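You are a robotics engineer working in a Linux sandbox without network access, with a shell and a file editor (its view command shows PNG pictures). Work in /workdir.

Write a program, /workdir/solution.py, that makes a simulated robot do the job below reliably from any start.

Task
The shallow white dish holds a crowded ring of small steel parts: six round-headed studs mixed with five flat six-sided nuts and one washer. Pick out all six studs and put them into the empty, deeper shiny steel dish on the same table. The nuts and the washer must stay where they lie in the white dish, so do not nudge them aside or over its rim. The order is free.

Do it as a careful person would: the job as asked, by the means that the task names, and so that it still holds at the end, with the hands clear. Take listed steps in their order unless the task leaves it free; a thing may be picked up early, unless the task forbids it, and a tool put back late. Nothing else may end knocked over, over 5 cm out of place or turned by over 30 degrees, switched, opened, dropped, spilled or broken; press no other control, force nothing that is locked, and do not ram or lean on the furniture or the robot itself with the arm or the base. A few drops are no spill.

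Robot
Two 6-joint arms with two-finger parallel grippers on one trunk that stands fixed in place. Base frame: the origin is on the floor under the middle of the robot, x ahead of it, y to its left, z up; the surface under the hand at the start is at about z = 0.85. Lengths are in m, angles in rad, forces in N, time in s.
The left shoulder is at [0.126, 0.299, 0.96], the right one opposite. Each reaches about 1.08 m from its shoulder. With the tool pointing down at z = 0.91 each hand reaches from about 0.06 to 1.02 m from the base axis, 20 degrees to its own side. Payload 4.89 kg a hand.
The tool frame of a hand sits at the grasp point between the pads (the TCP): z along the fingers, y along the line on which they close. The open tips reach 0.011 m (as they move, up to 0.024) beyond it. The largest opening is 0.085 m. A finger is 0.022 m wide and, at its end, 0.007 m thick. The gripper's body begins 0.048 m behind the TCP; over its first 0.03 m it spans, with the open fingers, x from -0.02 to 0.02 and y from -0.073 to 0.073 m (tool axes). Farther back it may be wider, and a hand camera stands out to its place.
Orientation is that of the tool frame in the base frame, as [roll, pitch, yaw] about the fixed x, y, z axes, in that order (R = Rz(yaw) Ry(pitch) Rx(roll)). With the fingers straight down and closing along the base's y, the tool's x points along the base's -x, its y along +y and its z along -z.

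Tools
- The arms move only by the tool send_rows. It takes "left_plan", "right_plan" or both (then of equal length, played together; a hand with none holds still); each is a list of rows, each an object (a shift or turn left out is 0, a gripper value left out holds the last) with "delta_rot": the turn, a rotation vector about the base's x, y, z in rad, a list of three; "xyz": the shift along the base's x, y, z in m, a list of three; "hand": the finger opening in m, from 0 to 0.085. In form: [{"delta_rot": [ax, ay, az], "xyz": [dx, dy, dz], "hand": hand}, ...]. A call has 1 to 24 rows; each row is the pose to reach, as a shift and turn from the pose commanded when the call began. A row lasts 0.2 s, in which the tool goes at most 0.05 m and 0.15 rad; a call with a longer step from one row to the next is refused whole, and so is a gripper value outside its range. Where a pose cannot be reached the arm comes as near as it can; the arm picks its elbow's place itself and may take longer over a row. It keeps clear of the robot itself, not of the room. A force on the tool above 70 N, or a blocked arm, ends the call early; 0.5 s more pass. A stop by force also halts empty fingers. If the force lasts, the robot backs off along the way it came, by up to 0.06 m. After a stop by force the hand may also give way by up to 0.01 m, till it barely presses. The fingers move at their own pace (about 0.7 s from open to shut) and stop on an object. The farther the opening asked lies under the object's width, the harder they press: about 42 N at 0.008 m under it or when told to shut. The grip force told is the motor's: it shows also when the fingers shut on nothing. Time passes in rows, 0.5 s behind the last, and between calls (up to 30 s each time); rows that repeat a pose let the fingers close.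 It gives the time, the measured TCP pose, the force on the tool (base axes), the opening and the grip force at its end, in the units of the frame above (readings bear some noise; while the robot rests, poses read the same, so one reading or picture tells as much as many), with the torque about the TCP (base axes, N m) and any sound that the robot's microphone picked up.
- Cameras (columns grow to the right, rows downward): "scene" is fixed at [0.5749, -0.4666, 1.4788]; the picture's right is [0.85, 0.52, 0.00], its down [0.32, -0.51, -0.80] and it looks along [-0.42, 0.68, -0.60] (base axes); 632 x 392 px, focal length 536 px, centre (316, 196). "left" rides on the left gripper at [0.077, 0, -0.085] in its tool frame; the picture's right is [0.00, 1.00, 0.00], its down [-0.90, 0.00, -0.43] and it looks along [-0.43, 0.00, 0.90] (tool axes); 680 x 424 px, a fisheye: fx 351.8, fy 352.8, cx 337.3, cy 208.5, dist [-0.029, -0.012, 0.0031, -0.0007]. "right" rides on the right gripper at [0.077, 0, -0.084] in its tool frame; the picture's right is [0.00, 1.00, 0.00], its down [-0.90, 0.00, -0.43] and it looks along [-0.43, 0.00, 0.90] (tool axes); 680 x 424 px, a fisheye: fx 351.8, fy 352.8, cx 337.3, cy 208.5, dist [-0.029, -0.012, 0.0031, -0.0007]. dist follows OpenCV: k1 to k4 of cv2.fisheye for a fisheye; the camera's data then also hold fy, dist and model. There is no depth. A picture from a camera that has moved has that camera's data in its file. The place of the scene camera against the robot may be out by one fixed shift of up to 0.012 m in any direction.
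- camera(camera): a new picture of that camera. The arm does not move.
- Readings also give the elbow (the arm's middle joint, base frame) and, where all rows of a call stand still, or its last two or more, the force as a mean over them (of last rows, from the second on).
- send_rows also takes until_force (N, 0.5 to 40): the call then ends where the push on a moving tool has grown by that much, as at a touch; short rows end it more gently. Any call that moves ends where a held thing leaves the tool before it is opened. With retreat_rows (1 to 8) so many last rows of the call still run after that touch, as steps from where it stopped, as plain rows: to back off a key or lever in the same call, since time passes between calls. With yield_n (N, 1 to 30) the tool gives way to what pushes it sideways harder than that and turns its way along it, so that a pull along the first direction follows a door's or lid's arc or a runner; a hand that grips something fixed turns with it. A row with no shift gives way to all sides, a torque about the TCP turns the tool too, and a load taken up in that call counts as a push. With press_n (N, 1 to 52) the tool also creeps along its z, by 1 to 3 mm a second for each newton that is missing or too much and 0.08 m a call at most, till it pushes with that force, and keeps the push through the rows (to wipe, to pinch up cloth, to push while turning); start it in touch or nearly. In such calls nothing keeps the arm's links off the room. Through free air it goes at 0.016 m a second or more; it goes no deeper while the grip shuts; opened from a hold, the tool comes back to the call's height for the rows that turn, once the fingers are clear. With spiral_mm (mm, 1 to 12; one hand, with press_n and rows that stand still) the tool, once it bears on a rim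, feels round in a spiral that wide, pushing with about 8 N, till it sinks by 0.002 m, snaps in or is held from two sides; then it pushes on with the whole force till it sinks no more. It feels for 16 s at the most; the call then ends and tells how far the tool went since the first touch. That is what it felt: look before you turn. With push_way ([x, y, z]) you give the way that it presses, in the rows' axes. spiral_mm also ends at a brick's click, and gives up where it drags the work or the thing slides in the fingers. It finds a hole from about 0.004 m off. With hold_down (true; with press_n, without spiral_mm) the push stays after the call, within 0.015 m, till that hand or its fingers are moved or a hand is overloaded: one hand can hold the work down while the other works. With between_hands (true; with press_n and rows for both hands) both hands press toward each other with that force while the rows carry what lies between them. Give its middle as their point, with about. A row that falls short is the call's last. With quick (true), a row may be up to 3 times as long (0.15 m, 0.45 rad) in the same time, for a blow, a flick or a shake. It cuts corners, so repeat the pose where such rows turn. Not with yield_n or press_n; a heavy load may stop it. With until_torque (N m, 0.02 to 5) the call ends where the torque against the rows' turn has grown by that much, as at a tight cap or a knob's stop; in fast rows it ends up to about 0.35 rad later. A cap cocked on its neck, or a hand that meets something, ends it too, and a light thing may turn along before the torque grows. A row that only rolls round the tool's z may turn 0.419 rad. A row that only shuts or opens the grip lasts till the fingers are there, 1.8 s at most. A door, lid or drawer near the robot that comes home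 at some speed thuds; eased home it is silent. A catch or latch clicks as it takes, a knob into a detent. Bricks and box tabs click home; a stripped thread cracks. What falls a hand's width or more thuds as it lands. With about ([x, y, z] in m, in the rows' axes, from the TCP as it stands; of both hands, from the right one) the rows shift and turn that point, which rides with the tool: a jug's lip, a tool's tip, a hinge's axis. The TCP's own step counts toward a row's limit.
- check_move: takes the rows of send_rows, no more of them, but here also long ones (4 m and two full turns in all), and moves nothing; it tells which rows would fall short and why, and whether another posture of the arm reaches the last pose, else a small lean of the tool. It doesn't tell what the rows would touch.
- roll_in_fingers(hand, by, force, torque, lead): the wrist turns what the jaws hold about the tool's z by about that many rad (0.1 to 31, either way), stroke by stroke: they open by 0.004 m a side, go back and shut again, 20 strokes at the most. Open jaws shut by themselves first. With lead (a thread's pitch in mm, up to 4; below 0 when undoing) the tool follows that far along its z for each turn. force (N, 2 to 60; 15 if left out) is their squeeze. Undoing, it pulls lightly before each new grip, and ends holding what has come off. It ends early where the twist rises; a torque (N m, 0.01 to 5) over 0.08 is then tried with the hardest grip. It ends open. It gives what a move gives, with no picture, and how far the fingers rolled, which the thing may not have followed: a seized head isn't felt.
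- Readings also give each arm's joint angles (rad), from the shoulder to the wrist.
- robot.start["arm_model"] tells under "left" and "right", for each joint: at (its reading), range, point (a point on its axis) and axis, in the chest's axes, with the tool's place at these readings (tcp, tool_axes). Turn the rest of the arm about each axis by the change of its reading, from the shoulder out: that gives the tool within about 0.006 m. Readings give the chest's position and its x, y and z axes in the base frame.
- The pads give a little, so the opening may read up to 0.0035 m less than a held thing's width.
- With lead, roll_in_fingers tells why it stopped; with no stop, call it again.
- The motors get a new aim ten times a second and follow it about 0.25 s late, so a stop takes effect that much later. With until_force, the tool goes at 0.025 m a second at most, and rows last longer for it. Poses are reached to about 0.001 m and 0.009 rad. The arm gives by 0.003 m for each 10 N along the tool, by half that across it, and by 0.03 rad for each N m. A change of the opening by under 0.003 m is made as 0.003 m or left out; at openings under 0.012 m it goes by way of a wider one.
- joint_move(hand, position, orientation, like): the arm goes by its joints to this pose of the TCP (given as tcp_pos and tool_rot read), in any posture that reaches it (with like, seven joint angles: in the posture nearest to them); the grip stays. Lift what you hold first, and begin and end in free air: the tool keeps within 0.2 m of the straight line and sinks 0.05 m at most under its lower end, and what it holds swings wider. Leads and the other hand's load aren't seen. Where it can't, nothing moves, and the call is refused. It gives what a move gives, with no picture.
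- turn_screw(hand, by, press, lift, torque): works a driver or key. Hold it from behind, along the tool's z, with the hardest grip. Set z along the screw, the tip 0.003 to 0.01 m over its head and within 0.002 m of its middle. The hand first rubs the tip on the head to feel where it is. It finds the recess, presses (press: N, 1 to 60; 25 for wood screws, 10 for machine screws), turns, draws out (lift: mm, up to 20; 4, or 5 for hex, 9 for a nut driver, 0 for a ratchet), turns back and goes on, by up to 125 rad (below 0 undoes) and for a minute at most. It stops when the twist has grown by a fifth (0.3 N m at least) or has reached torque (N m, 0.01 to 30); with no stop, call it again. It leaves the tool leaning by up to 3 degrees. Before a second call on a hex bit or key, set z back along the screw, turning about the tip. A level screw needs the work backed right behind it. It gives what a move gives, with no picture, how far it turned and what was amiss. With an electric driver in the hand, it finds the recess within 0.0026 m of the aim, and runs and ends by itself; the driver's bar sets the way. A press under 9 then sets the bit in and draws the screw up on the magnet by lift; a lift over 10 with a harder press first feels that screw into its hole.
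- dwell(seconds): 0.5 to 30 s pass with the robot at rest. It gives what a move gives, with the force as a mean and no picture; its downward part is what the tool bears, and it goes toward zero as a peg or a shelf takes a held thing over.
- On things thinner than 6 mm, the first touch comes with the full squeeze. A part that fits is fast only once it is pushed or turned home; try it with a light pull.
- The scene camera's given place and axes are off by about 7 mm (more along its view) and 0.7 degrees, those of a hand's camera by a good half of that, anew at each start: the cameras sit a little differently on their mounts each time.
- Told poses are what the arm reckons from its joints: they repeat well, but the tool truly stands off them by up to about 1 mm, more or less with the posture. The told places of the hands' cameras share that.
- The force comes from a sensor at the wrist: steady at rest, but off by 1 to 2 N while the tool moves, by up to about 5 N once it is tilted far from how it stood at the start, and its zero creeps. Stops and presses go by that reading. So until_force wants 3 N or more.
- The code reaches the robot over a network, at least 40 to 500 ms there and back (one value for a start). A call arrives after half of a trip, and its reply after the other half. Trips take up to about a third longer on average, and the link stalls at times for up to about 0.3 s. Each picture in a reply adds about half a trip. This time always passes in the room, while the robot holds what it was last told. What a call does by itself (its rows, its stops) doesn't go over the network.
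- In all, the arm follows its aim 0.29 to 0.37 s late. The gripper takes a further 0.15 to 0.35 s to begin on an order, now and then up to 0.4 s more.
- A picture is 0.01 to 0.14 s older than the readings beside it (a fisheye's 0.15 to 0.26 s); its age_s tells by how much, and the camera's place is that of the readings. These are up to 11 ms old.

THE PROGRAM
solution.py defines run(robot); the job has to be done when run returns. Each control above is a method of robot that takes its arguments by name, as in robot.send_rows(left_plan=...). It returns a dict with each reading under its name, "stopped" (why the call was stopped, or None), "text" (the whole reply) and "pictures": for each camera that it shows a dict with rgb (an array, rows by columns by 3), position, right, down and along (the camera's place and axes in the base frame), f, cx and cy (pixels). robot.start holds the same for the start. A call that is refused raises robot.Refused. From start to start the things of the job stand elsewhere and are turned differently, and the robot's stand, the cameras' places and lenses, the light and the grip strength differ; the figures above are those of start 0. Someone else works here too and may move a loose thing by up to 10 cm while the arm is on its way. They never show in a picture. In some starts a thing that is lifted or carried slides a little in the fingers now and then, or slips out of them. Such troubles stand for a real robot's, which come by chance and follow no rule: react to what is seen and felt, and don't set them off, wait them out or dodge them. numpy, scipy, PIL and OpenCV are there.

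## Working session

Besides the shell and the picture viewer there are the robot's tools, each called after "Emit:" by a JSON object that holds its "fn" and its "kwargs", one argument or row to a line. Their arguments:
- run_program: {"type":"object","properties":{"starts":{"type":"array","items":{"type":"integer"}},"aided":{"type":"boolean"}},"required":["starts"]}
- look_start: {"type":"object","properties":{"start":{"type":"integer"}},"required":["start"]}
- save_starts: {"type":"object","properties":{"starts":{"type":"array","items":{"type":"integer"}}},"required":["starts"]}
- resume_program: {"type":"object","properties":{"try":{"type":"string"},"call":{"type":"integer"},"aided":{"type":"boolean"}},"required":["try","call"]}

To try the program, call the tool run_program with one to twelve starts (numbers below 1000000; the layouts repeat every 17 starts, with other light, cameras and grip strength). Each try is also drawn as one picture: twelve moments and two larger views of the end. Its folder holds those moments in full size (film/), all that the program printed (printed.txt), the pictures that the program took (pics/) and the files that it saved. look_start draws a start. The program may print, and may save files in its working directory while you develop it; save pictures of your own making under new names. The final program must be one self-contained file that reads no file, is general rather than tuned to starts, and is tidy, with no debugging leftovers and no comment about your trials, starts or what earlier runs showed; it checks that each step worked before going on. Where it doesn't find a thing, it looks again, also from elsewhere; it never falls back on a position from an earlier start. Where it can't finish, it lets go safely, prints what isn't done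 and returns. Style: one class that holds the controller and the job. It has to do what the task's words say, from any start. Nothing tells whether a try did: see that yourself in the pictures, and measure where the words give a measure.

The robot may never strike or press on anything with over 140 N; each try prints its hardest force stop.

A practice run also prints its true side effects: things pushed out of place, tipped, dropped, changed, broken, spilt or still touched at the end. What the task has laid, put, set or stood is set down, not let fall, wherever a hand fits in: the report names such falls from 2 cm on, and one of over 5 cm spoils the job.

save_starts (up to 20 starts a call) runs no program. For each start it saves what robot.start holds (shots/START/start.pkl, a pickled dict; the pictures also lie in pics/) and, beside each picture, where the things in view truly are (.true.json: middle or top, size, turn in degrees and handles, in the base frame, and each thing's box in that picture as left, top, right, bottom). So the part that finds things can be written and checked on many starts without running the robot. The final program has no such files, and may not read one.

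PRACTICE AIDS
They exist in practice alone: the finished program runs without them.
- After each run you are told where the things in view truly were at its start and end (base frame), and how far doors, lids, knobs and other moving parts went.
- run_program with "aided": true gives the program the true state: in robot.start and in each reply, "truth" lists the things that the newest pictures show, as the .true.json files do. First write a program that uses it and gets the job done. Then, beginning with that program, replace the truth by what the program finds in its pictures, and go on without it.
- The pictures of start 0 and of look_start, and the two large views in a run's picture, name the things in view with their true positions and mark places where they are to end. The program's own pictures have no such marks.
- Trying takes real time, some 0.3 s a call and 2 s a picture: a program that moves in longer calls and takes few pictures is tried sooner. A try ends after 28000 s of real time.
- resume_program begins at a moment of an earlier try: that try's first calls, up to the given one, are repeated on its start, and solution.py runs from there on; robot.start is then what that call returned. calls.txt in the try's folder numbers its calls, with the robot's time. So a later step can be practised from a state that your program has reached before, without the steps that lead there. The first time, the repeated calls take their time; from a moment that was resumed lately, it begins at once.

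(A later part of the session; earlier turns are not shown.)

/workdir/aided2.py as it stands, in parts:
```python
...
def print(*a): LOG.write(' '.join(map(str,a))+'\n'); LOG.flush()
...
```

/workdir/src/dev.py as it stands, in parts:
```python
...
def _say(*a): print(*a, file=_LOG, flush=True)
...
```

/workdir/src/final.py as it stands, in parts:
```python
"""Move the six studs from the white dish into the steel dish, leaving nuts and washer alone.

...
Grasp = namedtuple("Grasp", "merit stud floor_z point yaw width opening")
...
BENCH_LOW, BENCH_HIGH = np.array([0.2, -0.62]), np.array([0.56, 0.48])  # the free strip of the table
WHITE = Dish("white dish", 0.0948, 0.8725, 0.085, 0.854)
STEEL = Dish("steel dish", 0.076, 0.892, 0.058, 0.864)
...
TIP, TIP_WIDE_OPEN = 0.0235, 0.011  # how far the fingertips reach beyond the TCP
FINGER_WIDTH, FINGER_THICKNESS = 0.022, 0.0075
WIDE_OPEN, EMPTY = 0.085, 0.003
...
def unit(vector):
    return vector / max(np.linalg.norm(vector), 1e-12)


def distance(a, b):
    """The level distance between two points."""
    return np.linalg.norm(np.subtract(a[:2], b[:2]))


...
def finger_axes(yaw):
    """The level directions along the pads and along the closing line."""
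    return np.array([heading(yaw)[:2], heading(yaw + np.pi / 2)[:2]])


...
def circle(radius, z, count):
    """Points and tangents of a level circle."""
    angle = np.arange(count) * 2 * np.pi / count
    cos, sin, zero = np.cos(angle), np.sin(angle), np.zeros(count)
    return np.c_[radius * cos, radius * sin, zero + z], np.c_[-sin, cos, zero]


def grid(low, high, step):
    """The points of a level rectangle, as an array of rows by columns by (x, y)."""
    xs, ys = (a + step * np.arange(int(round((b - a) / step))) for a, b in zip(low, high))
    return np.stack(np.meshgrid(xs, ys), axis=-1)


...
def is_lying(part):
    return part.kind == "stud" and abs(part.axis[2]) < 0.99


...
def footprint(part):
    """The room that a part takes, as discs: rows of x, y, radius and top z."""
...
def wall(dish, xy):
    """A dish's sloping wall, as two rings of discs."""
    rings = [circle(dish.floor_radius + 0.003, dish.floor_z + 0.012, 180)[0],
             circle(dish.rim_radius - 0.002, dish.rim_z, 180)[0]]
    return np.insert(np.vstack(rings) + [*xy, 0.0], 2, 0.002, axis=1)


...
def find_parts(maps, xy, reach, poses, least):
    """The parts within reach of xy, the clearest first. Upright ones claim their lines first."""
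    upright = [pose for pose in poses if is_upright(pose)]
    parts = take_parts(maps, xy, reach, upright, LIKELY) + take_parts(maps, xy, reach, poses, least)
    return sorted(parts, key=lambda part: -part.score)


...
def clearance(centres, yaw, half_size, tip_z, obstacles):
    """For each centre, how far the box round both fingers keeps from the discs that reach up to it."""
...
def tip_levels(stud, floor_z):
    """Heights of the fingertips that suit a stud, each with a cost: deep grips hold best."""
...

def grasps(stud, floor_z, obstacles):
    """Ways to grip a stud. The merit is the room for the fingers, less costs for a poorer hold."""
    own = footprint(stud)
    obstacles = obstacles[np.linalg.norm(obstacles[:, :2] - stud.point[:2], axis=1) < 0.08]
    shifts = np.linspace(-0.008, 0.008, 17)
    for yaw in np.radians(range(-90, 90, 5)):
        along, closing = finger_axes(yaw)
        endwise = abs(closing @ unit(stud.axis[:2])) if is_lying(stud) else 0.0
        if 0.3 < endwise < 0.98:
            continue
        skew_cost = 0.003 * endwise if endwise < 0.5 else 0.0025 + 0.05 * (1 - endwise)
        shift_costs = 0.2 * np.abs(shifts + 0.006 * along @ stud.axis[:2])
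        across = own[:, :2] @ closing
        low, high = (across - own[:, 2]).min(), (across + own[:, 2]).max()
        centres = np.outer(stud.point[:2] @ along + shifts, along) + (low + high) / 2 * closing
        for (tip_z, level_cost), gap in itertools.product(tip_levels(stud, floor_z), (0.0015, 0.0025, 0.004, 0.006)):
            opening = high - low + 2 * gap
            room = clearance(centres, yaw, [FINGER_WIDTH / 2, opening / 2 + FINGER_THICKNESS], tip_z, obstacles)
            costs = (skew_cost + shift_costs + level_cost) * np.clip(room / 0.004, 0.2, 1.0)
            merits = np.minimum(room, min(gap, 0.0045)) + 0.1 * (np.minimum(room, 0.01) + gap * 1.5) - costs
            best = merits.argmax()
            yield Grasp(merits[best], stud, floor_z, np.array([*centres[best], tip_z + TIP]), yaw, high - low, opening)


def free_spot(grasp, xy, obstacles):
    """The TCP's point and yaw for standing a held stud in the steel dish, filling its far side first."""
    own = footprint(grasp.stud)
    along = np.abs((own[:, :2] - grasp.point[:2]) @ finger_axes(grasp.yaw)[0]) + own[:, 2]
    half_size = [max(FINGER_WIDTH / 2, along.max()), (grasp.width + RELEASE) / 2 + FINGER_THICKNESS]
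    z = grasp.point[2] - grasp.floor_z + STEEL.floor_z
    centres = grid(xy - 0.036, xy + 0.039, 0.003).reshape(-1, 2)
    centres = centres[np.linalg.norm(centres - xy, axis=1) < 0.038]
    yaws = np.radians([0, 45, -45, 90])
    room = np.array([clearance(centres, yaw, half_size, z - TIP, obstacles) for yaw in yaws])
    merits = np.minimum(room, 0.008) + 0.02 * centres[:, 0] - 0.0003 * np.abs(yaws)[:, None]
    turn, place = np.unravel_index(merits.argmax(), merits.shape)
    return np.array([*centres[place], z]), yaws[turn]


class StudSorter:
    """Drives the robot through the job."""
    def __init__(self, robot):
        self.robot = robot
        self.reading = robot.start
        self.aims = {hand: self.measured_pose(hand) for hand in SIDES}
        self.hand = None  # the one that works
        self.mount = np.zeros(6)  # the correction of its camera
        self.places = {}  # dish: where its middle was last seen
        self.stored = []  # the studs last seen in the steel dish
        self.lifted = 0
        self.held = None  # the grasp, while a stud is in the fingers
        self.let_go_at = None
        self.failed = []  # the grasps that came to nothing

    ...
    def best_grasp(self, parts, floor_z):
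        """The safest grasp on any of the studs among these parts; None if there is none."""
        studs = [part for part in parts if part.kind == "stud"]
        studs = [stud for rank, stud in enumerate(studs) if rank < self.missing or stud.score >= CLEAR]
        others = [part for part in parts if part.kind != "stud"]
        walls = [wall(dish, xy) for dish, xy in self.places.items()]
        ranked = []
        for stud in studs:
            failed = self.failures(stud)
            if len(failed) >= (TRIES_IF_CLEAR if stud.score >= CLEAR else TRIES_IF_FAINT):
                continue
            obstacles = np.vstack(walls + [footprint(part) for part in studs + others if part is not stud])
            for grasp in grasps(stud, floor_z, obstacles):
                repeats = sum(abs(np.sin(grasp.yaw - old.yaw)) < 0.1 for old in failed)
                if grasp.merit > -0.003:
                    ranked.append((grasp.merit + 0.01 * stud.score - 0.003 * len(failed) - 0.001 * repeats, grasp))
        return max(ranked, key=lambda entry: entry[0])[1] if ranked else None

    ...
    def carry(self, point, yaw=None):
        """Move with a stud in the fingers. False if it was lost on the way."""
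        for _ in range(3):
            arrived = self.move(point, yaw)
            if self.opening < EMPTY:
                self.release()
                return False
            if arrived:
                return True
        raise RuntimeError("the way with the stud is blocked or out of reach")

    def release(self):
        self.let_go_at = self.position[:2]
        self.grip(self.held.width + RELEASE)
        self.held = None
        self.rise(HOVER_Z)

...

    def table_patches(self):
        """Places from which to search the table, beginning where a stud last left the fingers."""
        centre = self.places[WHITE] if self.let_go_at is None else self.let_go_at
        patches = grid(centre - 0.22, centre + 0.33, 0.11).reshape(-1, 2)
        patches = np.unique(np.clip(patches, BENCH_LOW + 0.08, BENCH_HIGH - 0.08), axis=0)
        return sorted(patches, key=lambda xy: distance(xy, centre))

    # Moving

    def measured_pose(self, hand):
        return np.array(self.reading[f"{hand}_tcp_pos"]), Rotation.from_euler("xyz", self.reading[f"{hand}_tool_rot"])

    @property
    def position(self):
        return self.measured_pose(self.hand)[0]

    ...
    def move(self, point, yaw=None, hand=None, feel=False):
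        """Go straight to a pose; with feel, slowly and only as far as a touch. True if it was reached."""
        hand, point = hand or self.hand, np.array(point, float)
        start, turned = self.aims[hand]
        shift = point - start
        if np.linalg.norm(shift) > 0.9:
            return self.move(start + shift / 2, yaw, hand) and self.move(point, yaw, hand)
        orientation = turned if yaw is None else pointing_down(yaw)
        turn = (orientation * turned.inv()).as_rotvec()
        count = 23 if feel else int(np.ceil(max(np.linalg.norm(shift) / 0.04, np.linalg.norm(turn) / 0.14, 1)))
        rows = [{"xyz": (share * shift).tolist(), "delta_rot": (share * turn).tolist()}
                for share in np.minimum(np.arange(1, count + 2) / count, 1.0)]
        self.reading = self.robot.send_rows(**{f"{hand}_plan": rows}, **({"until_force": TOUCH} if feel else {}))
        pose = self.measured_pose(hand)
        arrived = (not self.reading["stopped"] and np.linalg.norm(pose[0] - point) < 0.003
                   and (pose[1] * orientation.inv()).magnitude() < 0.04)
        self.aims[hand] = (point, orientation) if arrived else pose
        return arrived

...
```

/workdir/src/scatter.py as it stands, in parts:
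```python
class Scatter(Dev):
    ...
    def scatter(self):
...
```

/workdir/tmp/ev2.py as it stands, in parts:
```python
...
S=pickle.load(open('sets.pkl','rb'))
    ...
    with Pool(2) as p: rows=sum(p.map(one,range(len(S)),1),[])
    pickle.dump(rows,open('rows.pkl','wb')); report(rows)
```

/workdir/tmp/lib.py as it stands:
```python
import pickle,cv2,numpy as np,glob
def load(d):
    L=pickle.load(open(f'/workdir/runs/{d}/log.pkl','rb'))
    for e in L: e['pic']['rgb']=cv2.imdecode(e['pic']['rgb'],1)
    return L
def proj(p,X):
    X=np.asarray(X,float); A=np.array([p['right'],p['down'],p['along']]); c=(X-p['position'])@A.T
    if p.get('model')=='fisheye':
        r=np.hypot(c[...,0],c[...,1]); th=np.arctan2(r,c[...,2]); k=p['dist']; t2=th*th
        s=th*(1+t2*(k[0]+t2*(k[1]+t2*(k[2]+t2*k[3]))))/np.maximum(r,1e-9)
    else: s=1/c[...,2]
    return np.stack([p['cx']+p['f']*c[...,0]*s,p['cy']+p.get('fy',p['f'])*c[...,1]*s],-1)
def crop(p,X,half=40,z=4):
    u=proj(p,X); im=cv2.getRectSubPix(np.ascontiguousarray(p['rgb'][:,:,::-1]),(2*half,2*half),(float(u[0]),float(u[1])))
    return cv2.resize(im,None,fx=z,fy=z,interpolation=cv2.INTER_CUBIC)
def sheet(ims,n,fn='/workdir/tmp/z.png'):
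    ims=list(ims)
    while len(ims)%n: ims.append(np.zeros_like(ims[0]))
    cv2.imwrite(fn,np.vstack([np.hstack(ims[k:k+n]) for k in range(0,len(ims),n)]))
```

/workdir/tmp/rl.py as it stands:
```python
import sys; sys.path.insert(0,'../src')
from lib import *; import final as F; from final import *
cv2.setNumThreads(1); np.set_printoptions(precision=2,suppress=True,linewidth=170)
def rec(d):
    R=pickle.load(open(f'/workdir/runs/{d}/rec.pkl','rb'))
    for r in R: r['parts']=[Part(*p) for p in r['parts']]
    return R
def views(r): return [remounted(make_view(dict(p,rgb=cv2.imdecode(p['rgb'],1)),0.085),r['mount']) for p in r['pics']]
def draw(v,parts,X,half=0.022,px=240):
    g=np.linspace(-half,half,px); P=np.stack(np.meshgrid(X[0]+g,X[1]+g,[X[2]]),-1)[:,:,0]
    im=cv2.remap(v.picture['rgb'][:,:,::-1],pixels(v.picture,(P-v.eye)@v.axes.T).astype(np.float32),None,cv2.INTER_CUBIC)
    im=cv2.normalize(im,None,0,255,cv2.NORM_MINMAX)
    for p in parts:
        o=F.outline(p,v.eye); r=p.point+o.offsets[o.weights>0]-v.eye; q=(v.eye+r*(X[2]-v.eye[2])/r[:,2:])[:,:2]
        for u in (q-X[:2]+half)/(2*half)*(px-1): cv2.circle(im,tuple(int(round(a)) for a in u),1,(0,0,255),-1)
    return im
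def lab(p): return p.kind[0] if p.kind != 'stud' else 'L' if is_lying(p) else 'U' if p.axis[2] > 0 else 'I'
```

```bash
cd /workdir; sed -i 's/take_parts(maps, xy, reach, upright, LIKELY)/take_parts(maps, xy, reach, upright, CLEAR)/; s/the clearest first. Upright ones claim/the clearest first. Clear upright ones claim/' src/final.py; cd tmp; export OMP_NUM_THREADS=1 OPENBLAS_NUM_THREADS=1; cat > plan.py <<'E'
from ev2 import *
rows=pickle.load(open('rows.pkl','rb'))
out=[]
for r in rows:
    if r[1:4]==('white','T','L'):
        s=S[r[0]]; others=[q[5] for q in rows if q[0]==r[0] and q[2]=='T' and q[3] in 'nw']
        ob=np.vstack([wall(WHITE,s['dishes']['white dish'])]+[footprint(p) for p in others])
        g=max(grasps(r[5],0.854,ob),key=lambda g:g.merit)
        out.append((g,r[0],ob))
out.sort(key=lambda o:o[0].merit)
ims=[]
for g,i,ob in out[:15]:
    X=np.r_[g.stud.point[:2],0.86]; h=0.04; px=360
    im=draw(views(S[i])[-1],[],X,h,px); q=lambda p:tuple(int(a) for a in (np.array(p[:2])-X[:2]+h)/(2*h)*px)
    for d in ob: cv2.circle(im,q(d),int(d[2]/(2*h)*px),(255,128,0),1)
    for d in footprint(g.stud): cv2.circle(im,q(d),int(d[2]/(2*h)*px),(0,0,255),1)
    a,c=finger_axes(g.yaw)
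    for sg in(-1,1):
        cv2.polylines(im,[np.array([q(g.point[:2]+u*0.011*a+sg*(g.opening/2+v*0.0075)*c) for u,v in((-1,0),(1,0),(1,1),(-1,1))])],True,(0,255,0),1)
    cv2.putText(im,f'{i} m{g.merit*1e3:.1f} tip{(g.point[2]-TIP-0.854)*1e3:.1f} z{(g.stud.point[2]-0.854)*1e3:.1f}',(2,14),0,0.5,(0,255,255),1); ims.append(im)
sheet(ims,5)
E
python plan.py
```

```text
(no output)
```

View /workdir/tmp/z.png

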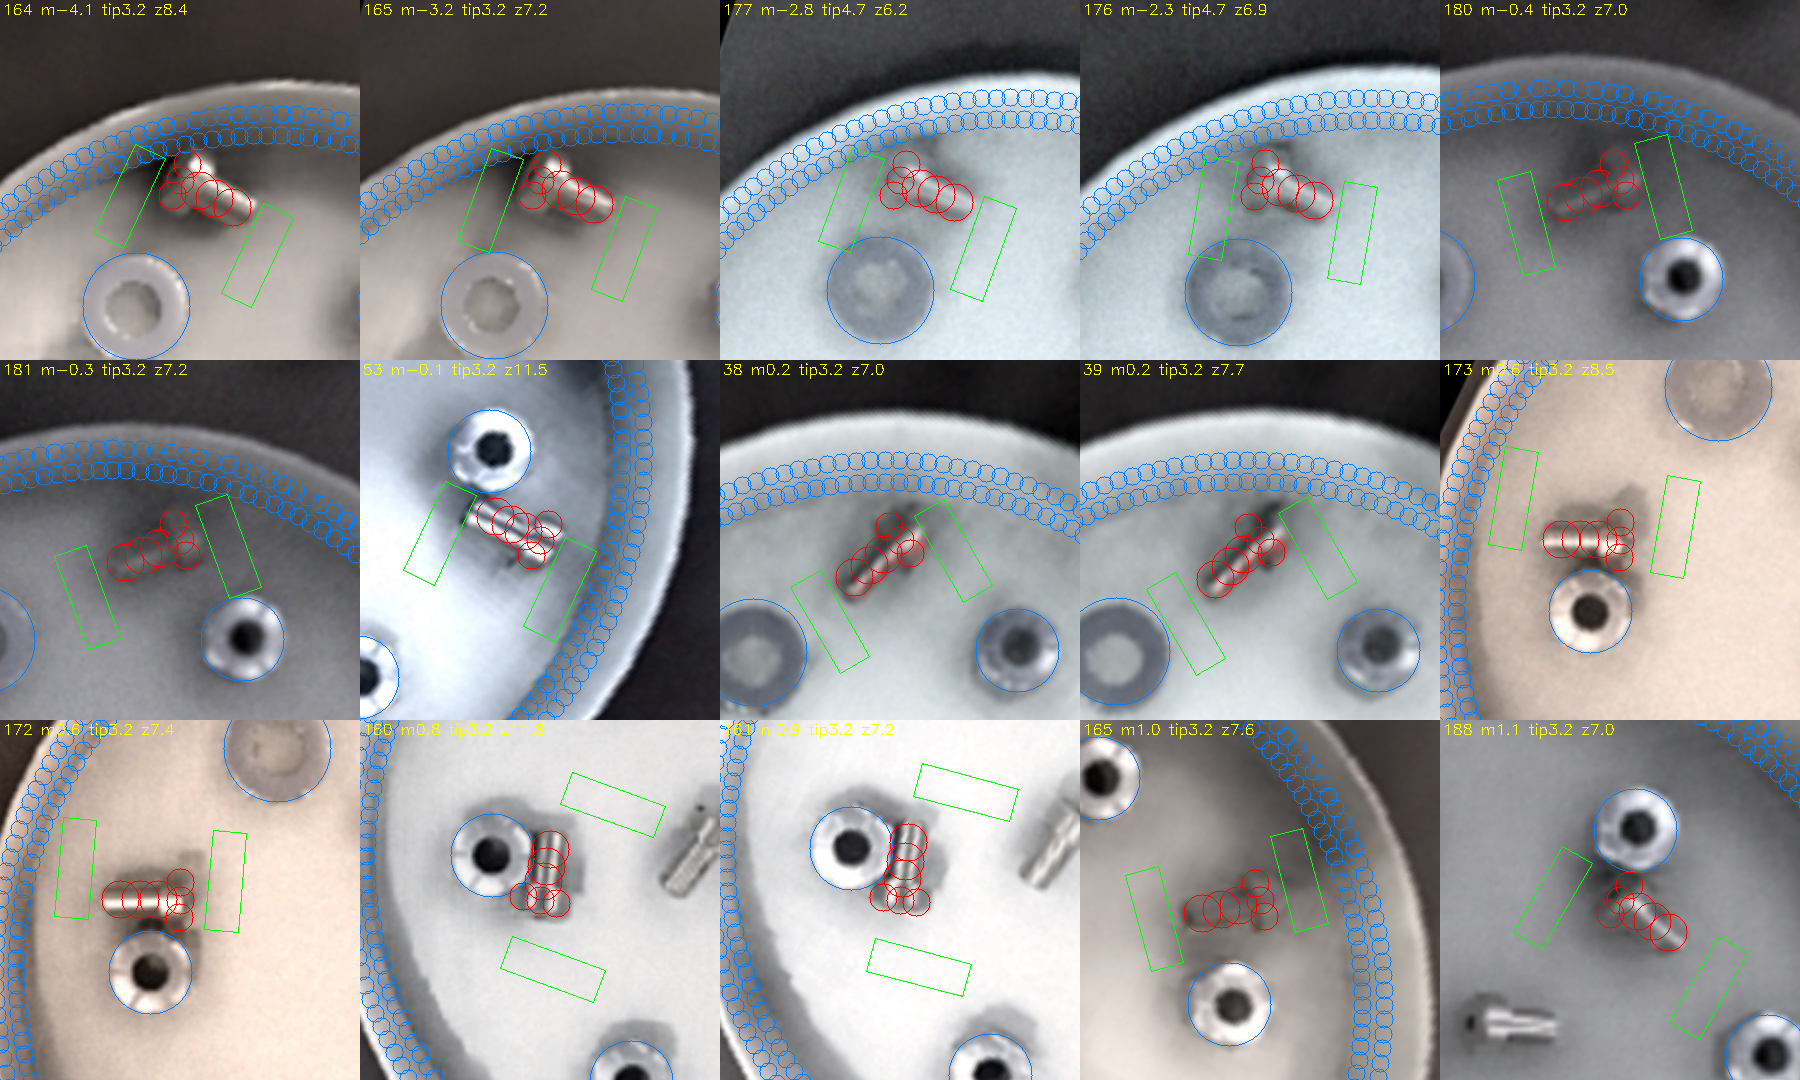

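```bash
cd /workdir; python - <<'E'
s=open('src/final.py').read()
a=s.index('def grasps('); b=s.index('def free_spot(')
s=s[:a]+'''def holds(stud):
    """What the pads may close on, the whole stud or its shank: a middle, the discs taken and those left out."""
    discs = footprint(stud)
    yield stud.point, discs, discs[:0]
    if is_lying(stud):
        yield stud.point - 0.014 * stud.axis, discs[3:], discs[:3]


def safety(room):
    """The worth of room beside a finger; the first millimetres count most."""
    return np.interp(room, [-0.02, 0.0015, 0.0045, 0.01], [-0.06, 0.0045, 0.0075, 0.008])


def grasps(stud, floor_z, obstacles):
    """Ways to grip a stud. The merit is the room for the fingers, less costs for a poorer hold."""
    obstacles = obstacles[np.linalg.norm(obstacles[:, :2] - stud.point[:2], axis=1) < 0.08]
    balance = stud.point - 0.006 * stud.axis
    for (middle, taken, left_out), yaw in itertools.product(holds(stud), np.radians(range(-90, 90, 5))):
        along, closing = finger_axes(yaw)
        endwise = abs(closing @ unit(stud.axis[:2])) if is_lying(stud) else 0.0
        if 0.3 < endwise < 0.98:
            continue
        across = taken[:, :2] @ closing
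        low, high = (across - taken[:, 2]).min(), (across + taken[:, 2]).max()
        centres = np.outer(middle[:2] @ along + np.linspace(-0.008, 0.008, 17), along) + (low + high) / 2 * closing
        skew_cost = 0.003 * endwise if endwise < 0.5 else 0.0025 + 0.05 * (1 - endwise)
        costs = skew_cost + 0.2 * np.abs((centres - balance[:2]) @ along)
        for (tip_z, level_cost), gap in itertools.product(tip_levels(stud, floor_z), (0.0015, 0.0025, 0.004, 0.006)):
            opening = high - low + 2 * gap
            half_size = [FINGER_WIDTH / 2, opening / 2 + FINGER_THICKNESS]
            room = clearance(centres, yaw, half_size, tip_z, np.vstack([obstacles, left_out]))
            merits = safety(np.minimum(room, gap)) + 0.1 * (safety(room) + safety(gap)) - costs - level_cost
            best = merits.argmax()
            if room[best] > -0.003:
                point = np.array([*centres[best], tip_z + TIP])
                yield Grasp(merits[best], stud, floor_z, point, yaw, high - low, opening)


'''+s[b:]
s=s.replace('''                if grasp.merit > -0.003:
                    ranked.append((grasp.merit + 0.01 * stud.score - 0.003 * len(failed) - 0.001 * repeats, grasp))
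''','''                ranked.append((grasp.merit + 0.015 * stud.score - 0.004 * len(failed) - 0.0015 * repeats, grasp))
''',1)
a=s.index('    def table_patches('); b=s.index('    # Moving')
s=s[:a]+'''    def table_patches(self):
        """Places from which to search the table round the dishes, beginning where studs slipped out."""
        def nearest(xy, places):
            return min(distance(xy, place) for place in places)

        patches = grid(BENCH_LOW + 0.07, BENCH_HIGH + 0.04, 0.11).reshape(-1, 2)
        return sorted((xy for xy in patches if nearest(xy, self.places.values()) < 0.27),
                      key=lambda xy: nearest(xy, self.slips or [self.places[WHITE]]))

'''+s[b:]
s=s.replace('''        self.let_go_at = None
''','''        self.slips = []  # where studs slipped out of the fingers
''',1)
s=s.replace('''        self.let_go_at = self.position[:2]
''','',1)
s=s.replace('''            if self.opening < EMPTY:
                self.release()
''','''            if self.opening < EMPTY:
                self.slips.append(self.position)
                self.release()
''',1)
s=s.replace('''        if np.linalg.norm(shift) > 0.9:
''','''        if np.linalg.norm(shift) > 0.85:
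''',1)
s=s.replace('''        count = 23 if feel else int(np.ceil(max(np.linalg.norm(shift) / 0.04, np.linalg.norm(turn) / 0.14, 1)))
        rows = [{"xyz": (share * shift).tolist(), "delta_rot": (share * turn).tolist()}
                for share in np.minimum(np.arange(1, count + 2) / count, 1.0)]
''','''        count = 22 if feel else int(np.ceil(max(np.linalg.norm(shift) / 0.04, np.linalg.norm(turn) / 0.145, 1)))
        rows = [{"xyz": (share * shift).tolist(), "delta_rot": (share * turn).tolist()}
                for share in np.minimum(np.arange(1, count + 3) / count, 1.0)]  # the last two let the arm settle
''',1)
open('src/final.py','w').write(s)
E
cd tmp; export OMP_NUM_THREADS=1 OPENBLAS_NUM_THREADS=1; python - <<'E'
from rl import *
print(grid(BENCH_LOW + 0.07, BENCH_HIGH + 0.04, 0.11)[[0,-1]])
E
python plan.py
```

```text
[[[ 0.27 -0.55]
  [ 0.38 -0.55]
  [ 0.49 -0.55]]

 [[ 0.27  0.44]
  [ 0.38  0.44]
  [ 0.49  0.44]]]
```

View /workdir/tmp/z.png

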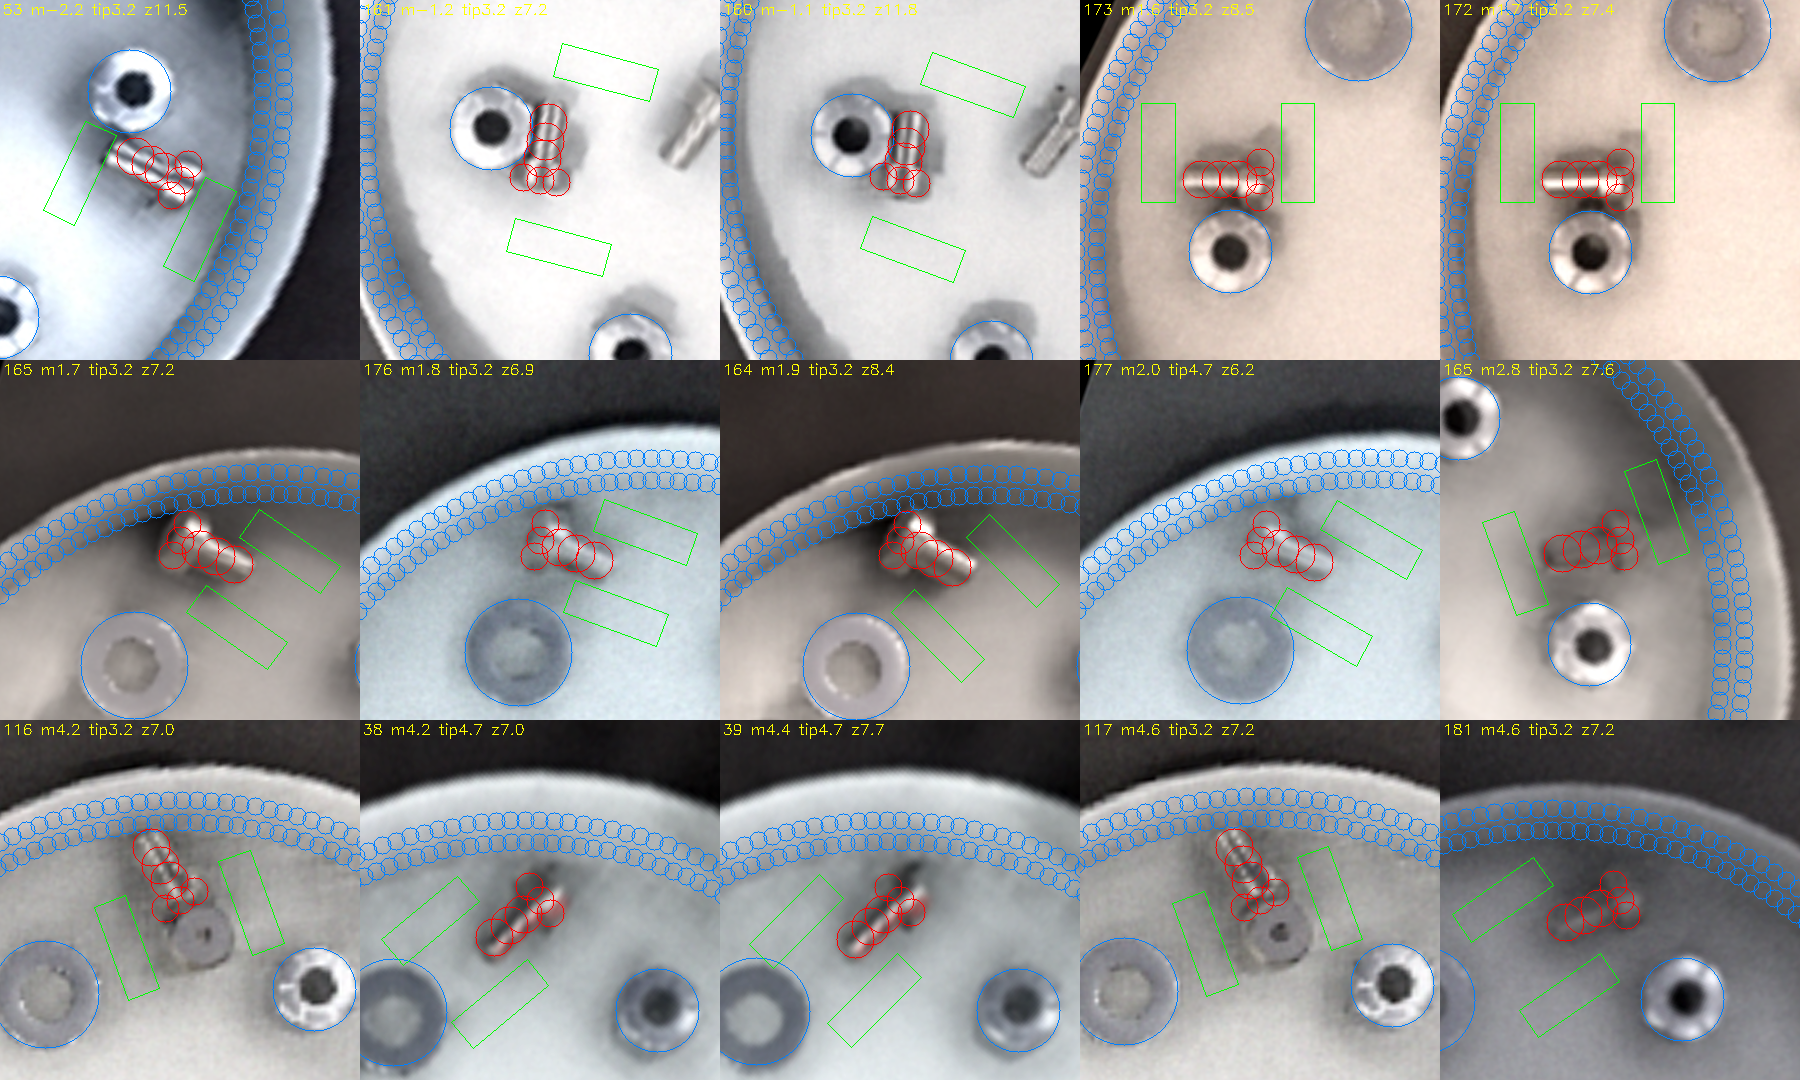

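```bash
cd /workdir; cat > src/hard.py <<'E'


MAX_PICKS = 16
class Hard(Scatter):
    WHERE = ['white'] * 5 + ['table'] * 1
    def nuts(self, truth):
        return {i: np.array(t['centre'][:2]) for i, t in enumerate(t for t in truth if t['name'] in ('nut', 'washer'))}
    def keep(self, tag, xy, P):
        r = super().keep(tag, xy, P)
        if self.truth and tag == 'white':
            N = self.nuts(self.truth); self.first = self.__dict__.get('first', N); self.last = N
            d = [round(1e3 * min(distance(a, b) for b in N.values()), 1) for a in self.first.values()] if N else []
            if d != self.__dict__.get('d') and max(d, default=0) > 0: _say('NUTS', d)
            self.d = d
        if self.truth: _say('     true', ' '.join(f"{t['tilt']}({t['centre'][0]*1e3:.0f},{t['centre'][1]*1e3:.0f},{t['centre'][2]*1e3:.0f})" for t in self.truth if 'size' in t and t['name'].endswith(' stud') and tag != 'steel' and distance(t['centre'], self.places[STEEL]) > 0.07))
        return r
    def move_studs(self):
        self.scatter(); _say('SCATTERED')
        try: StudSorter.move_studs(self)
        finally: print('nuts moved', self.__dict__.get('d'), 'failed', len(self.failed), 'slips', len(self.slips))
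def run(robot):
    try: Hard(robot).run()
    finally: pickle.dump(_REC, open('rec.pkl', 'wb'))
E
cat src/final.py src/dev.py src/scatter.py src/hard.py > solution.py; python -c "import solution"; rm -f dev.txt
```

```text
(no output)
```

Emit:
{"fn": "run_program", "kwargs": {
  "starts": [101,102,105,106,109,110],
  "aided": true
}}

```text
start 101: the program ran to its end; ended at 2593 s after 1003 calls; force stops 0; side effects: none; picture: runs/009_start101/film.png
truly, at the start (base frame, m): steel stud middle [0.43, -0.096, 0.864], turned -90.0 degrees; stud dish middle [0.454, -0.494, 0.871], turned 64.0 degrees; steel stud middle [0.48, -0.067, 0.864], turned -90.0 degrees; steel stud middle [0.48, -0.009, 0.864], turned -90.0 degrees; spare stud middle [0.43, 0.02, 0.864], turned -90.0 degrees; spare stud middle [0.38, -0.009, 0.864], turned -90.0 degrees; spare stud middle [0.38, -0.067, 0.864], turned -90.0 degrees; nut middle [0.459, -0.088, 0.858], turned -90.0 degrees; nut middle [0.488, -0.038, 0.858], turned -90.0 degrees; nut middle [0.459, 0.012, 0.858], turned -90.0 degrees; nut middle [0.401, 0.012, 0.858], turned -90.0 degrees; nut middle [0.372, -0.038, 0.858], turned -90.0 degrees; washer middle [0.401, -0.088, 0.855], turned -90.0 degrees; weighing dish middle [0.43, -0.038, 0.861], turned -90.0 degrees; third chain link middle [0.824, -0.009, 0.923], turned to 44.4 degrees (shut -4.0, open 46.0); second chain link middle [0.824, -0.035, 0.933], turned to -1.7 degrees (shut -4.0, open 46.0)
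truly, at the end (base frame, m): steel stud middle [0.478, -0.492, 0.87], turned -102.0 degrees; stud dish middle [0.454, -0.494, 0.871], turned 64.0 degrees; steel stud middle [0.451, -0.464, 0.87], turned -102.0 degrees; steel stud middle [0.416, -0.49, 0.87], turned -112.0 degrees; spare stud middle [0.466, -0.521, 0.87], turned -123.0 degrees; spare stud middle [0.452, -0.498, 0.87], turned -50.0 degrees; spare stud middle [0.453, -0.326, 0.856], turned -50.0 degrees; nut middle [0.46, -0.089, 0.858], turned -89.0 degrees; nut middle [0.488, -0.038, 0.858], turned -90.0 degrees; nut middle [0.459, 0.012, 0.858], turned -90.0 degrees; nut middle [0.401, 0.012, 0.858], turned -90.0 degrees; nut middle [0.372, -0.038, 0.858], turned -90.0 degrees; washer middle [0.401, -0.088, 0.855], turned -90.0 degrees; weighing dish middle [0.43, -0.038, 0.861], turned -90.0 degrees
truly, parts that move: third chain link turns from -4 (shut) to 46 (open) degrees: 44.4 at the start, 44.4 to 44.4 on the way, 44.4 at the end; second chain link turns from -4 (shut) to 46 (open) degrees: -1.7 at the start, -1.7 to -1.7 on the way, -1.7 at the end; gauge button slides from 0 (shut) to 4 (open) mm: -0 at the start, -0 to -0 on the way, -0 at the end; left stake button slides from 0 (shut) to 4 (open) mm: -0 at the start, -0 to -0 on the way, -0 at the end; clamp switch turns from 0 (shut) to 60 (open) degrees: 0 at the start, 0 to 0 on the way, 0 at the end; first chain link turns from -4 (shut) to 46 (open) degrees: 1.5 at the start, 1.5 to 1.5 on the way, 1.5 at the end; eighth chain link turns from -4 (shut) to 46 (open) degrees: 0 at the start, 0 to 0 on the way, 0 at the end; ninth chain link turns from -4 (shut) to 46 (open) degrees: 0 at the start, 0 to 0 on the way, 0 at the end
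nuts moved [np.float64(0.0), np.float64(0.0), np.float64(0.0), np.float64(0.0), np.float64(0.0), np.float64(0.0)] failed 11 slips 0
Stopped early: too many picks came to nothing
Not done: 1 of the 6 studs not seen in the steel dish.

start 102: the program ran to its end; ended at 835 s after 299 calls; force stops 0; side effects: none; picture: runs/009_start102/film.png
truly, at the start (base frame, m): steel stud middle [0.33, 0.29, 0.864], turned -90.0 degrees; stud dish middle [0.337, 0.028, 0.871], turned -81.0 degrees; steel stud middle [0.38, 0.319, 0.864], turned -90.0 degrees; steel stud middle [0.38, 0.377, 0.864], turned -90.0 degrees; spare stud middle [0.33, 0.406, 0.864], turned -90.0 degrees; spare stud middle [0.28, 0.377, 0.864], turned -90.0 degrees; spare stud middle [0.28, 0.319, 0.864], turned -90.0 degrees; nut middle [0.359, 0.298, 0.858], turned -90.0 degrees; nut middle [0.388, 0.348, 0.858], turned -90.0 degrees; nut middle [0.359, 0.398, 0.858], turned -90.0 degrees; nut middle [0.301, 0.398, 0.858], turned -90.0 degrees; nut middle [0.272, 0.348, 0.858], turned -90.0 degrees; washer middle [0.301, 0.298, 0.855], turned -90.0 degrees; second chain link middle [0.724, 0.015, 0.933], turned to -1.7 degrees (shut -4.0, open 46.0); first chain link middle [0.724, -0.015, 0.933], turned to 1.5 degrees (shut -4.0, open 46.0); third chain link middle [0.724, 0.041, 0.923], turned to 44.4 degrees (shut -4.0, open 46.0)
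truly, at the end (base frame, m): steel stud middle [0.351, 0.003, 0.87], turned -8.0 degrees; stud dish middle [0.337, 0.028, 0.871], turned -81.0 degrees; steel stud middle [0.348, 0.037, 0.87], turned -90.0 degrees; steel stud middle [0.307, 0.015, 0.87], turned -150.0 degrees; spare stud middle [0.352, 0.062, 0.87], turned 79.0 degrees; spare stud middle [0.319, 0.055, 0.874], turned -51.0 degrees; spare stud middle [0.373, 0.027, 0.874], turned -31.0 degrees; nut middle [0.359, 0.298, 0.858], turned -90.0 degrees; nut middle [0.388, 0.348, 0.858], turned -90.0 degrees; nut middle [0.359, 0.398, 0.858], turned -90.0 degrees; nut middle [0.301, 0.398, 0.858], turned -90.0 degrees; nut middle [0.272, 0.348, 0.858], turned -90.0 degrees; washer middle [0.301, 0.298, 0.855], turned -90.0 degrees; weighing dish middle [0.33, 0.348, 0.861], turned -90.0 degrees; bezel ring middle [0.722, 0.312, 0.961], turned -90.0 degrees
truly, parts that move: second chain link turns from -4 (shut) to 46 (open) degrees: -1.7 at the start, -1.7 to -1.7 on the way, -1.7 at the end; first chain link turns from -4 (shut) to 46 (open) degrees: 1.5 at the start, 1.5 to 1.5 on the way, 1.5 at the end; third chain link turns from -4 (shut) to 46 (open) degrees: 44.4 at the start, 44.4 to 44.4 on the way, 44.4 at the end; left stake button slides from 0 (shut) to 4 (open) mm: -0 at the start, -0 to -0 on the way, -0 at the end; fourth chain link turns from -4 (shut) to 46 (open) degrees: 45.6 at the start, 45.6 to 45.6 on the way, 45.6 at the end; fifth chain link turns from -4 (shut) to 46 (open) degrees: 45.6 at the start, 45.6 to 45.6 on the way, 45.6 at the end; sixth chain link turns from -4 (shut) to 46 (open) degrees: 44.5 at the start, 44.5 to 44.5 on the way, 44.5 at the end; seventh chain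 link turns from -4 (shut) to 46 (open) degrees: -0 at the start, -0 to -0 on the way, -0 at the end
nuts moved [np.float64(0.0), np.float64(0.0), np.float64(0.0), np.float64(0.0), np.float64(0.0), np.float64(0.0)] failed 1 slips 0
All 6 studs are in the steel dish.

start 105: the program ran to its end; ended at 1355 s after 491 calls; force stops 0; side effects: none; picture: runs/009_start105/film.png
truly, at the start (base frame, m): steel stud middle [0.38, -0.142, 0.864], turned -90.0 degrees; stud dish middle [0.37, -0.454, 0.871], turned -6.0 degrees; steel stud middle [0.43, -0.113, 0.864], turned -90.0 degrees; steel stud middle [0.43, -0.055, 0.864], turned -90.0 degrees; spare stud middle [0.38, -0.026, 0.864], turned -90.0 degrees; spare stud middle [0.33, -0.055, 0.864], turned -90.0 degrees; spare stud middle [0.33, -0.113, 0.864], turned -90.0 degrees; nut middle [0.409, -0.134, 0.858], turned -90.0 degrees; nut middle [0.438, -0.084, 0.858], turned -90.0 degrees; nut middle [0.409, -0.034, 0.858], turned -90.0 degrees; nut middle [0.351, -0.034, 0.858], turned -90.0 degrees; nut middle [0.322, -0.084, 0.858], turned -90.0 degrees; washer middle [0.351, -0.134, 0.855], turned -90.0 degrees; weighing dish middle [0.38, -0.084, 0.861], turned -90.0 degrees; second chain link middle [0.774, -0.035, 0.933], turned to -1.7 degrees (shut -4.0, open 46.0); third chain link middle [0.774, -0.009, 0.923], turned to 44.4 degrees (shut -4.0, open 46.0)
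truly, at the end (base frame, m): steel stud middle [0.385, -0.434, 0.87], turned -132.0 degrees; stud dish middle [0.37, -0.454, 0.871], turned -6.0 degrees; steel stud middle [0.408, -0.454, 0.87], turned -97.0 degrees; steel stud middle [0.349, -0.417, 0.87], turned 80.0 degrees; spare stud middle [0.35, -0.443, 0.87], turned -88.0 degrees; spare stud middle [0.382, -0.478, 0.87], turned 172.0 degrees; spare stud middle [0.355, -0.479, 0.87], turned 100.0 degrees; nut middle [0.409, -0.135, 0.858], turned -89.0 degrees; nut middle [0.438, -0.085, 0.858], turned -90.0 degrees; nut middle [0.409, -0.035, 0.858], turned -90.0 degrees; nut middle [0.351, -0.035, 0.858], turned -90.0 degrees; nut middle [0.322, -0.085, 0.858], turned -90.0 degrees; washer middle [0.351, -0.135, 0.855], turned -90.0 degrees; gauge button middle [0.54, -0.755, 0.915], slid to -0.0 (shut 0.0, open 0.004); left stake button middle [0.614, -0.74, 0.915], slid to -0.0 (shut 0.0, open 0.004); read button middle [0.54, -0.805, 0.915], slid to -0.0 (shut 0.0, open 0.004)
truly, parts that move: second chain link turns from -4 (shut) to 46 (open) degrees: -1.7 at the start, -1.7 to -1.7 on the way, -1.7 at the end; third chain link turns from -4 (shut) to 46 (open) degrees: 44.4 at the start, 44.4 to 44.4 on the way, 44.4 at the end; gauge button slides from 0 (shut) to 4 (open) mm: -0 at the start, -0 to -0 on the way, -0 at the end; left stake button slides from 0 (shut) to 4 (open) mm: -0 at the start, -0 to -0 on the way, -0 at the end; clamp switch turns from 0 (shut) to 60 (open) degrees: 0 at the start, 0 to 0 on the way, 0 at the end; first chain link turns from -4 (shut) to 46 (open) degrees: 1.5 at the start, 1.5 to 1.5 on the way, 1.5 at the end; tenth chain link turns from -4 (shut) to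 46 (open) degrees: 0 at the start, 0 to 0 on the way, 0 at the end; ninth chain link turns from -4 (shut) to 46 (open) degrees: 0 at the start, 0 to 0 on the way, 0 at the end
nuts moved [np.float64(1.0), np.float64(0.0), np.float64(0.0), np.float64(1.0), np.float64(1.0), np.float64(0.0)] failed 7 slips 3
Stopped early: too many picks came to nothing
All 6 studs are in the steel dish.

start 106: the program ran to its end; ended at 801 s after 309 calls; force stops 0; side effects: none; picture: runs/009_start106/film.png
truly, at the start (base frame, m): steel stud middle [0.38, 0.189, 0.864], turned -90.0 degrees; stud dish middle [0.342, 0.04, 0.871], turned -73.0 degrees; steel stud middle [0.43, 0.218, 0.864], turned -90.0 degrees; steel stud middle [0.43, 0.276, 0.864], turned -90.0 degrees; spare stud middle [0.38, 0.305, 0.864], turned -90.0 degrees; spare stud middle [0.33, 0.276, 0.864], turned -90.0 degrees; spare stud middle [0.33, 0.218, 0.864], turned -90.0 degrees; nut middle [0.409, 0.197, 0.858], turned -90.0 degrees; nut middle [0.438, 0.247, 0.858], turned -90.0 degrees; nut middle [0.409, 0.297, 0.858], turned -90.0 degrees; nut middle [0.351, 0.297, 0.858], turned -90.0 degrees; nut middle [0.322, 0.247, 0.858], turned -90.0 degrees; washer middle [0.351, 0.197, 0.855], turned -90.0 degrees; weighing dish middle [0.38, 0.247, 0.861], turned -90.0 degrees; round part middle [0.349, 0.691, 0.884], turned -150.0 degrees; round part middle [0.516, 0.691, 0.884], turned -160.0 degrees
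truly, at the end (base frame, m): steel stud middle [0.354, 0.068, 0.87], turned -59.0 degrees; stud dish middle [0.342, 0.04, 0.871], turned -73.0 degrees; steel stud middle [0.381, 0.04, 0.87], turned -97.0 degrees; steel stud middle [0.361, 0.012, 0.87], turned -141.0 degrees; spare stud middle [0.324, 0.063, 0.87], turned -44.0 degrees; spare stud middle [0.338, 0.035, 0.87], turned -99.0 degrees; spare stud middle [0.32, 0.014, 0.87], turned -10.0 degrees; nut middle [0.409, 0.197, 0.858], turned -90.0 degrees; nut middle [0.439, 0.247, 0.858], turned -90.0 degrees; nut middle [0.41, 0.298, 0.858], turned -90.0 degrees; nut middle [0.351, 0.297, 0.858], turned -90.0 degrees; nut middle [0.322, 0.247, 0.858], turned -90.0 degrees; washer middle [0.351, 0.197, 0.855], turned -90.0 degrees; weighing dish middle [0.38, 0.247, 0.861], turned -90.0 degrees; bezel ring middle [0.772, 0.262, 0.961], turned -90.0 degrees
truly, parts that move: fourth chain link turns from -4 (shut) to 46 (open) degrees: 45.6 at the start, 45.6 to 45.6 on the way, 45.6 at the end; third chain link turns from -4 (shut) to 46 (open) degrees: 44.4 at the start, 44.4 to 44.4 on the way, 44.4 at the end; fifth chain link turns from -4 (shut) to 46 (open) degrees: 45.6 at the start, 45.6 to 45.6 on the way, 45.6 at the end; second chain link turns from -4 (shut) to 46 (open) degrees: -1.7 at the start, -1.7 to -1.7 on the way, -1.7 at the end; top machine drawer slides from 0 (shut) to 400 (open) mm: 0 at the start, 0 to 0 on the way, 0 at the end
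nuts moved [np.float64(0.0), np.float64(0.0), np.float64(0.0), np.float64(0.0), np.float64(0.0), np.float64(0.0)] failed 1 slips 0
All 6 studs are in the steel dish.

start 109: the program ran to its end; ended at 1341 s after 491 calls; force stops 0; side effects: none; picture: runs/009_start109/film.png
truly, at the start (base frame, m): steel stud middle [0.38, -0.059, 0.864], turned -90.0 degrees; stud dish middle [0.338, -0.415, 0.871], turned -77.0 degrees; steel stud middle [0.43, -0.03, 0.864], turned -90.0 degrees; steel stud middle [0.43, 0.028, 0.864], turned -90.0 degrees; spare stud middle [0.38, 0.057, 0.864], turned -90.0 degrees; spare stud middle [0.33, 0.028, 0.864], turned -90.0 degrees; spare stud middle [0.33, -0.03, 0.864], turned -90.0 degrees; nut middle [0.409, -0.051, 0.858], turned -90.0 degrees; nut middle [0.438, -0.001, 0.858], turned -90.0 degrees; nut middle [0.409, 0.049, 0.858], turned -90.0 degrees; nut middle [0.351, 0.049, 0.858], turned -90.0 degrees; nut middle [0.322, -0.001, 0.858], turned -90.0 degrees; washer middle [0.351, -0.051, 0.855], turned -90.0 degrees; bezel ring middle [0.772, 0.262, 0.961], turned -90.0 degrees; last chain link middle [0.774, -0.245, 0.861], turned to -0.0 degrees (shut -4.0, open 46.0); twelfth chain link middle [0.774, -0.215, 0.861], turned to -0.0 degrees (shut -4.0, open 46.0)
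truly, at the end (base frame, m): steel stud middle [0.324, -0.397, 0.87], turned 180.0 degrees; stud dish middle [0.338, -0.415, 0.871], turned -77.0 degrees; steel stud middle [0.423, -0.058, 0.86], turned -46.0 degrees; steel stud middle [0.354, -0.387, 0.87], turned -79.0 degrees; spare stud middle [0.376, -0.416, 0.87], turned -87.0 degrees; spare stud middle [0.346, -0.437, 0.87], turned -130.0 degrees; spare stud middle [0.31, -0.421, 0.87], turned -54.0 degrees; nut middle [0.409, -0.051, 0.858], turned -90.0 degrees; nut middle [0.438, -0.001, 0.858], turned -90.0 degrees; nut middle [0.409, 0.049, 0.858], turned -90.0 degrees; nut middle [0.351, 0.049, 0.858], turned -90.0 degrees; nut middle [0.322, -0.001, 0.858], turned -90.0 degrees; washer middle [0.351, -0.051, 0.855], turned -90.0 degrees; left stake button middle [0.614, -0.74, 0.915], slid to -0.0 (shut 0.0, open 0.004); count button middle [0.54, -0.855, 0.915], slid to -0.0 (shut 0.0, open 0.004)
truly, parts that move: last chain link turns from -4 (shut) to 46 (open) degrees: -0 at the start, -0 to -0 on the way, -0 at the end; twelfth chain link turns from -4 (shut) to 46 (open) degrees: -0 at the start, -0 to -0 on the way, -0 at the end; eleventh chain link turns from -4 (shut) to 46 (open) degrees: -0 at the start, -0 to -0 on the way, -0 at the end; second chain link turns from -4 (shut) to 46 (open) degrees: -1.7 at the start, -1.7 to -1.7 on the way, -1.7 at the end; third chain link turns from -4 (shut) to 46 (open) degrees: 44.4 at the start, 44.4 to 44.4 on the way, 44.4 at the end; first chain link turns from -4 (shut) to 46 (open) degrees: 1.5 at the start, 1.5 to 1.5 on the way, 1.5 at the end; seventh chain link turns from -4 (shut) to 46 (open) degrees: -0 at the start, -0 to -0 on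 the way, -0 at the end; sixth chain link turns from -4 (shut) to 46 (open) degrees: 44.5 at the start, 44.5 to 44.5 on the way, 44.5 at the end
nuts moved [np.float64(0.0), np.float64(0.0), np.float64(0.0), np.float64(0.0), np.float64(0.0), np.float64(0.0)] failed 3 slips 0
Not done: 1 of the 6 studs not seen in the steel dish.

start 110: the program ran to its end; ended at 596 s after 233 calls; force stops 0; side effects: none; picture: runs/009_start110/film.png
truly, at the start (base frame, m): steel stud middle [0.475, -0.008, 0.864], turned -90.0 degrees; stud dish middle [0.449, -0.466, 0.871], turned 76.0 degrees; steel stud middle [0.525, 0.021, 0.864], turned -90.0 degrees; steel stud middle [0.525, 0.079, 0.864], turned -90.0 degrees; spare stud middle [0.475, 0.108, 0.864], turned -90.0 degrees; spare stud middle [0.425, 0.079, 0.864], turned -90.0 degrees; spare stud middle [0.425, 0.021, 0.864], turned -90.0 degrees; nut middle [0.504, 0.0, 0.858], turned -90.0 degrees; nut middle [0.533, 0.05, 0.858], turned -90.0 degrees; nut middle [0.504, 0.1, 0.858], turned -90.0 degrees; nut middle [0.446, 0.1, 0.858], turned -90.0 degrees; nut middle [0.417, 0.05, 0.858], turned -90.0 degrees; washer middle [0.446, 0.0, 0.855], turned -90.0 degrees; bezel ring middle [0.772, 0.212, 0.961], turned -90.0 degrees; weighing dish middle [0.475, 0.05, 0.861], turned -90.0 degrees; first chain link middle [0.774, -0.115, 0.933], turned to 1.5 degrees (shut -4.0, open 46.0)
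truly, at the end (base frame, m): steel stud middle [0.426, -0.458, 0.87], turned -85.0 degrees; stud dish middle [0.449, -0.466, 0.871], turned 76.0 degrees; steel stud middle [0.487, -0.466, 0.87], turned -82.0 degrees; steel stud middle [0.414, -0.486, 0.87], turned 57.0 degrees; spare stud middle [0.458, -0.44, 0.87], turned -87.0 degrees; spare stud middle [0.465, -0.466, 0.87], turned -103.0 degrees; spare stud middle [0.458, -0.493, 0.87], turned -81.0 degrees; nut middle [0.504, 0.0, 0.858], turned -90.0 degrees; nut middle [0.533, 0.05, 0.858], turned -90.0 degrees; nut middle [0.505, 0.099, 0.858], turned -89.0 degrees; nut middle [0.446, 0.1, 0.858], turned -90.0 degrees; nut middle [0.416, 0.049, 0.858], turned -89.0 degrees; washer middle [0.446, 0.0, 0.855], turned -90.0 degrees; weighing dish middle [0.475, 0.05, 0.861], turned -90.0 degrees; third chain link middle [0.774, -0.059, 0.923], turned to 44.4 degrees (shut -4.0, open 46.0); second chain link middle [0.774, -0.085, 0.933], turned to -1.7 degrees (shut -4.0, open 46.0)
truly, parts that move: first chain link turns from -4 (shut) to 46 (open) degrees: 1.5 at the start, 1.5 to 1.5 on the way, 1.5 at the end; second chain link turns from -4 (shut) to 46 (open) degrees: -1.7 at the start, -1.7 to -1.7 on the way, -1.7 at the end; twelfth chain link turns from -4 (shut) to 46 (open) degrees: -0 at the start, -0 to -0 on the way, -0 at the end; third chain link turns from -4 (shut) to 46 (open) degrees: 44.4 at the start, 44.4 to 44.4 on the way, 44.4 at the end; fourth chain link turns from -4 (shut) to 46 (open) degrees: 45.6 at the start, 45.6 to 45.6 on the way, 45.6 at the end; fifth chain link turns from -4 (shut) to 46 (open) degrees: 45.6 at the start, 45.6 to 45.6 on the way, 45.6 at the end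; sixth chain link turns from -4 (shut) to 46 (open) degrees: 44.5 at the start, 44.5 to 44.5 on the way, 44.5 at the end; gauge button slides from 0 (shut) to 4 (open) mm: -0 at the start, -0 to -0 on the way, -0 at the end
nuts moved [np.float64(0.0), np.float64(0.0), np.float64(0.0), np.float64(0.0), np.float64(0.0), np.float64(0.0)] failed 0 slips 0
All 6 studs are in the steel dish.
```

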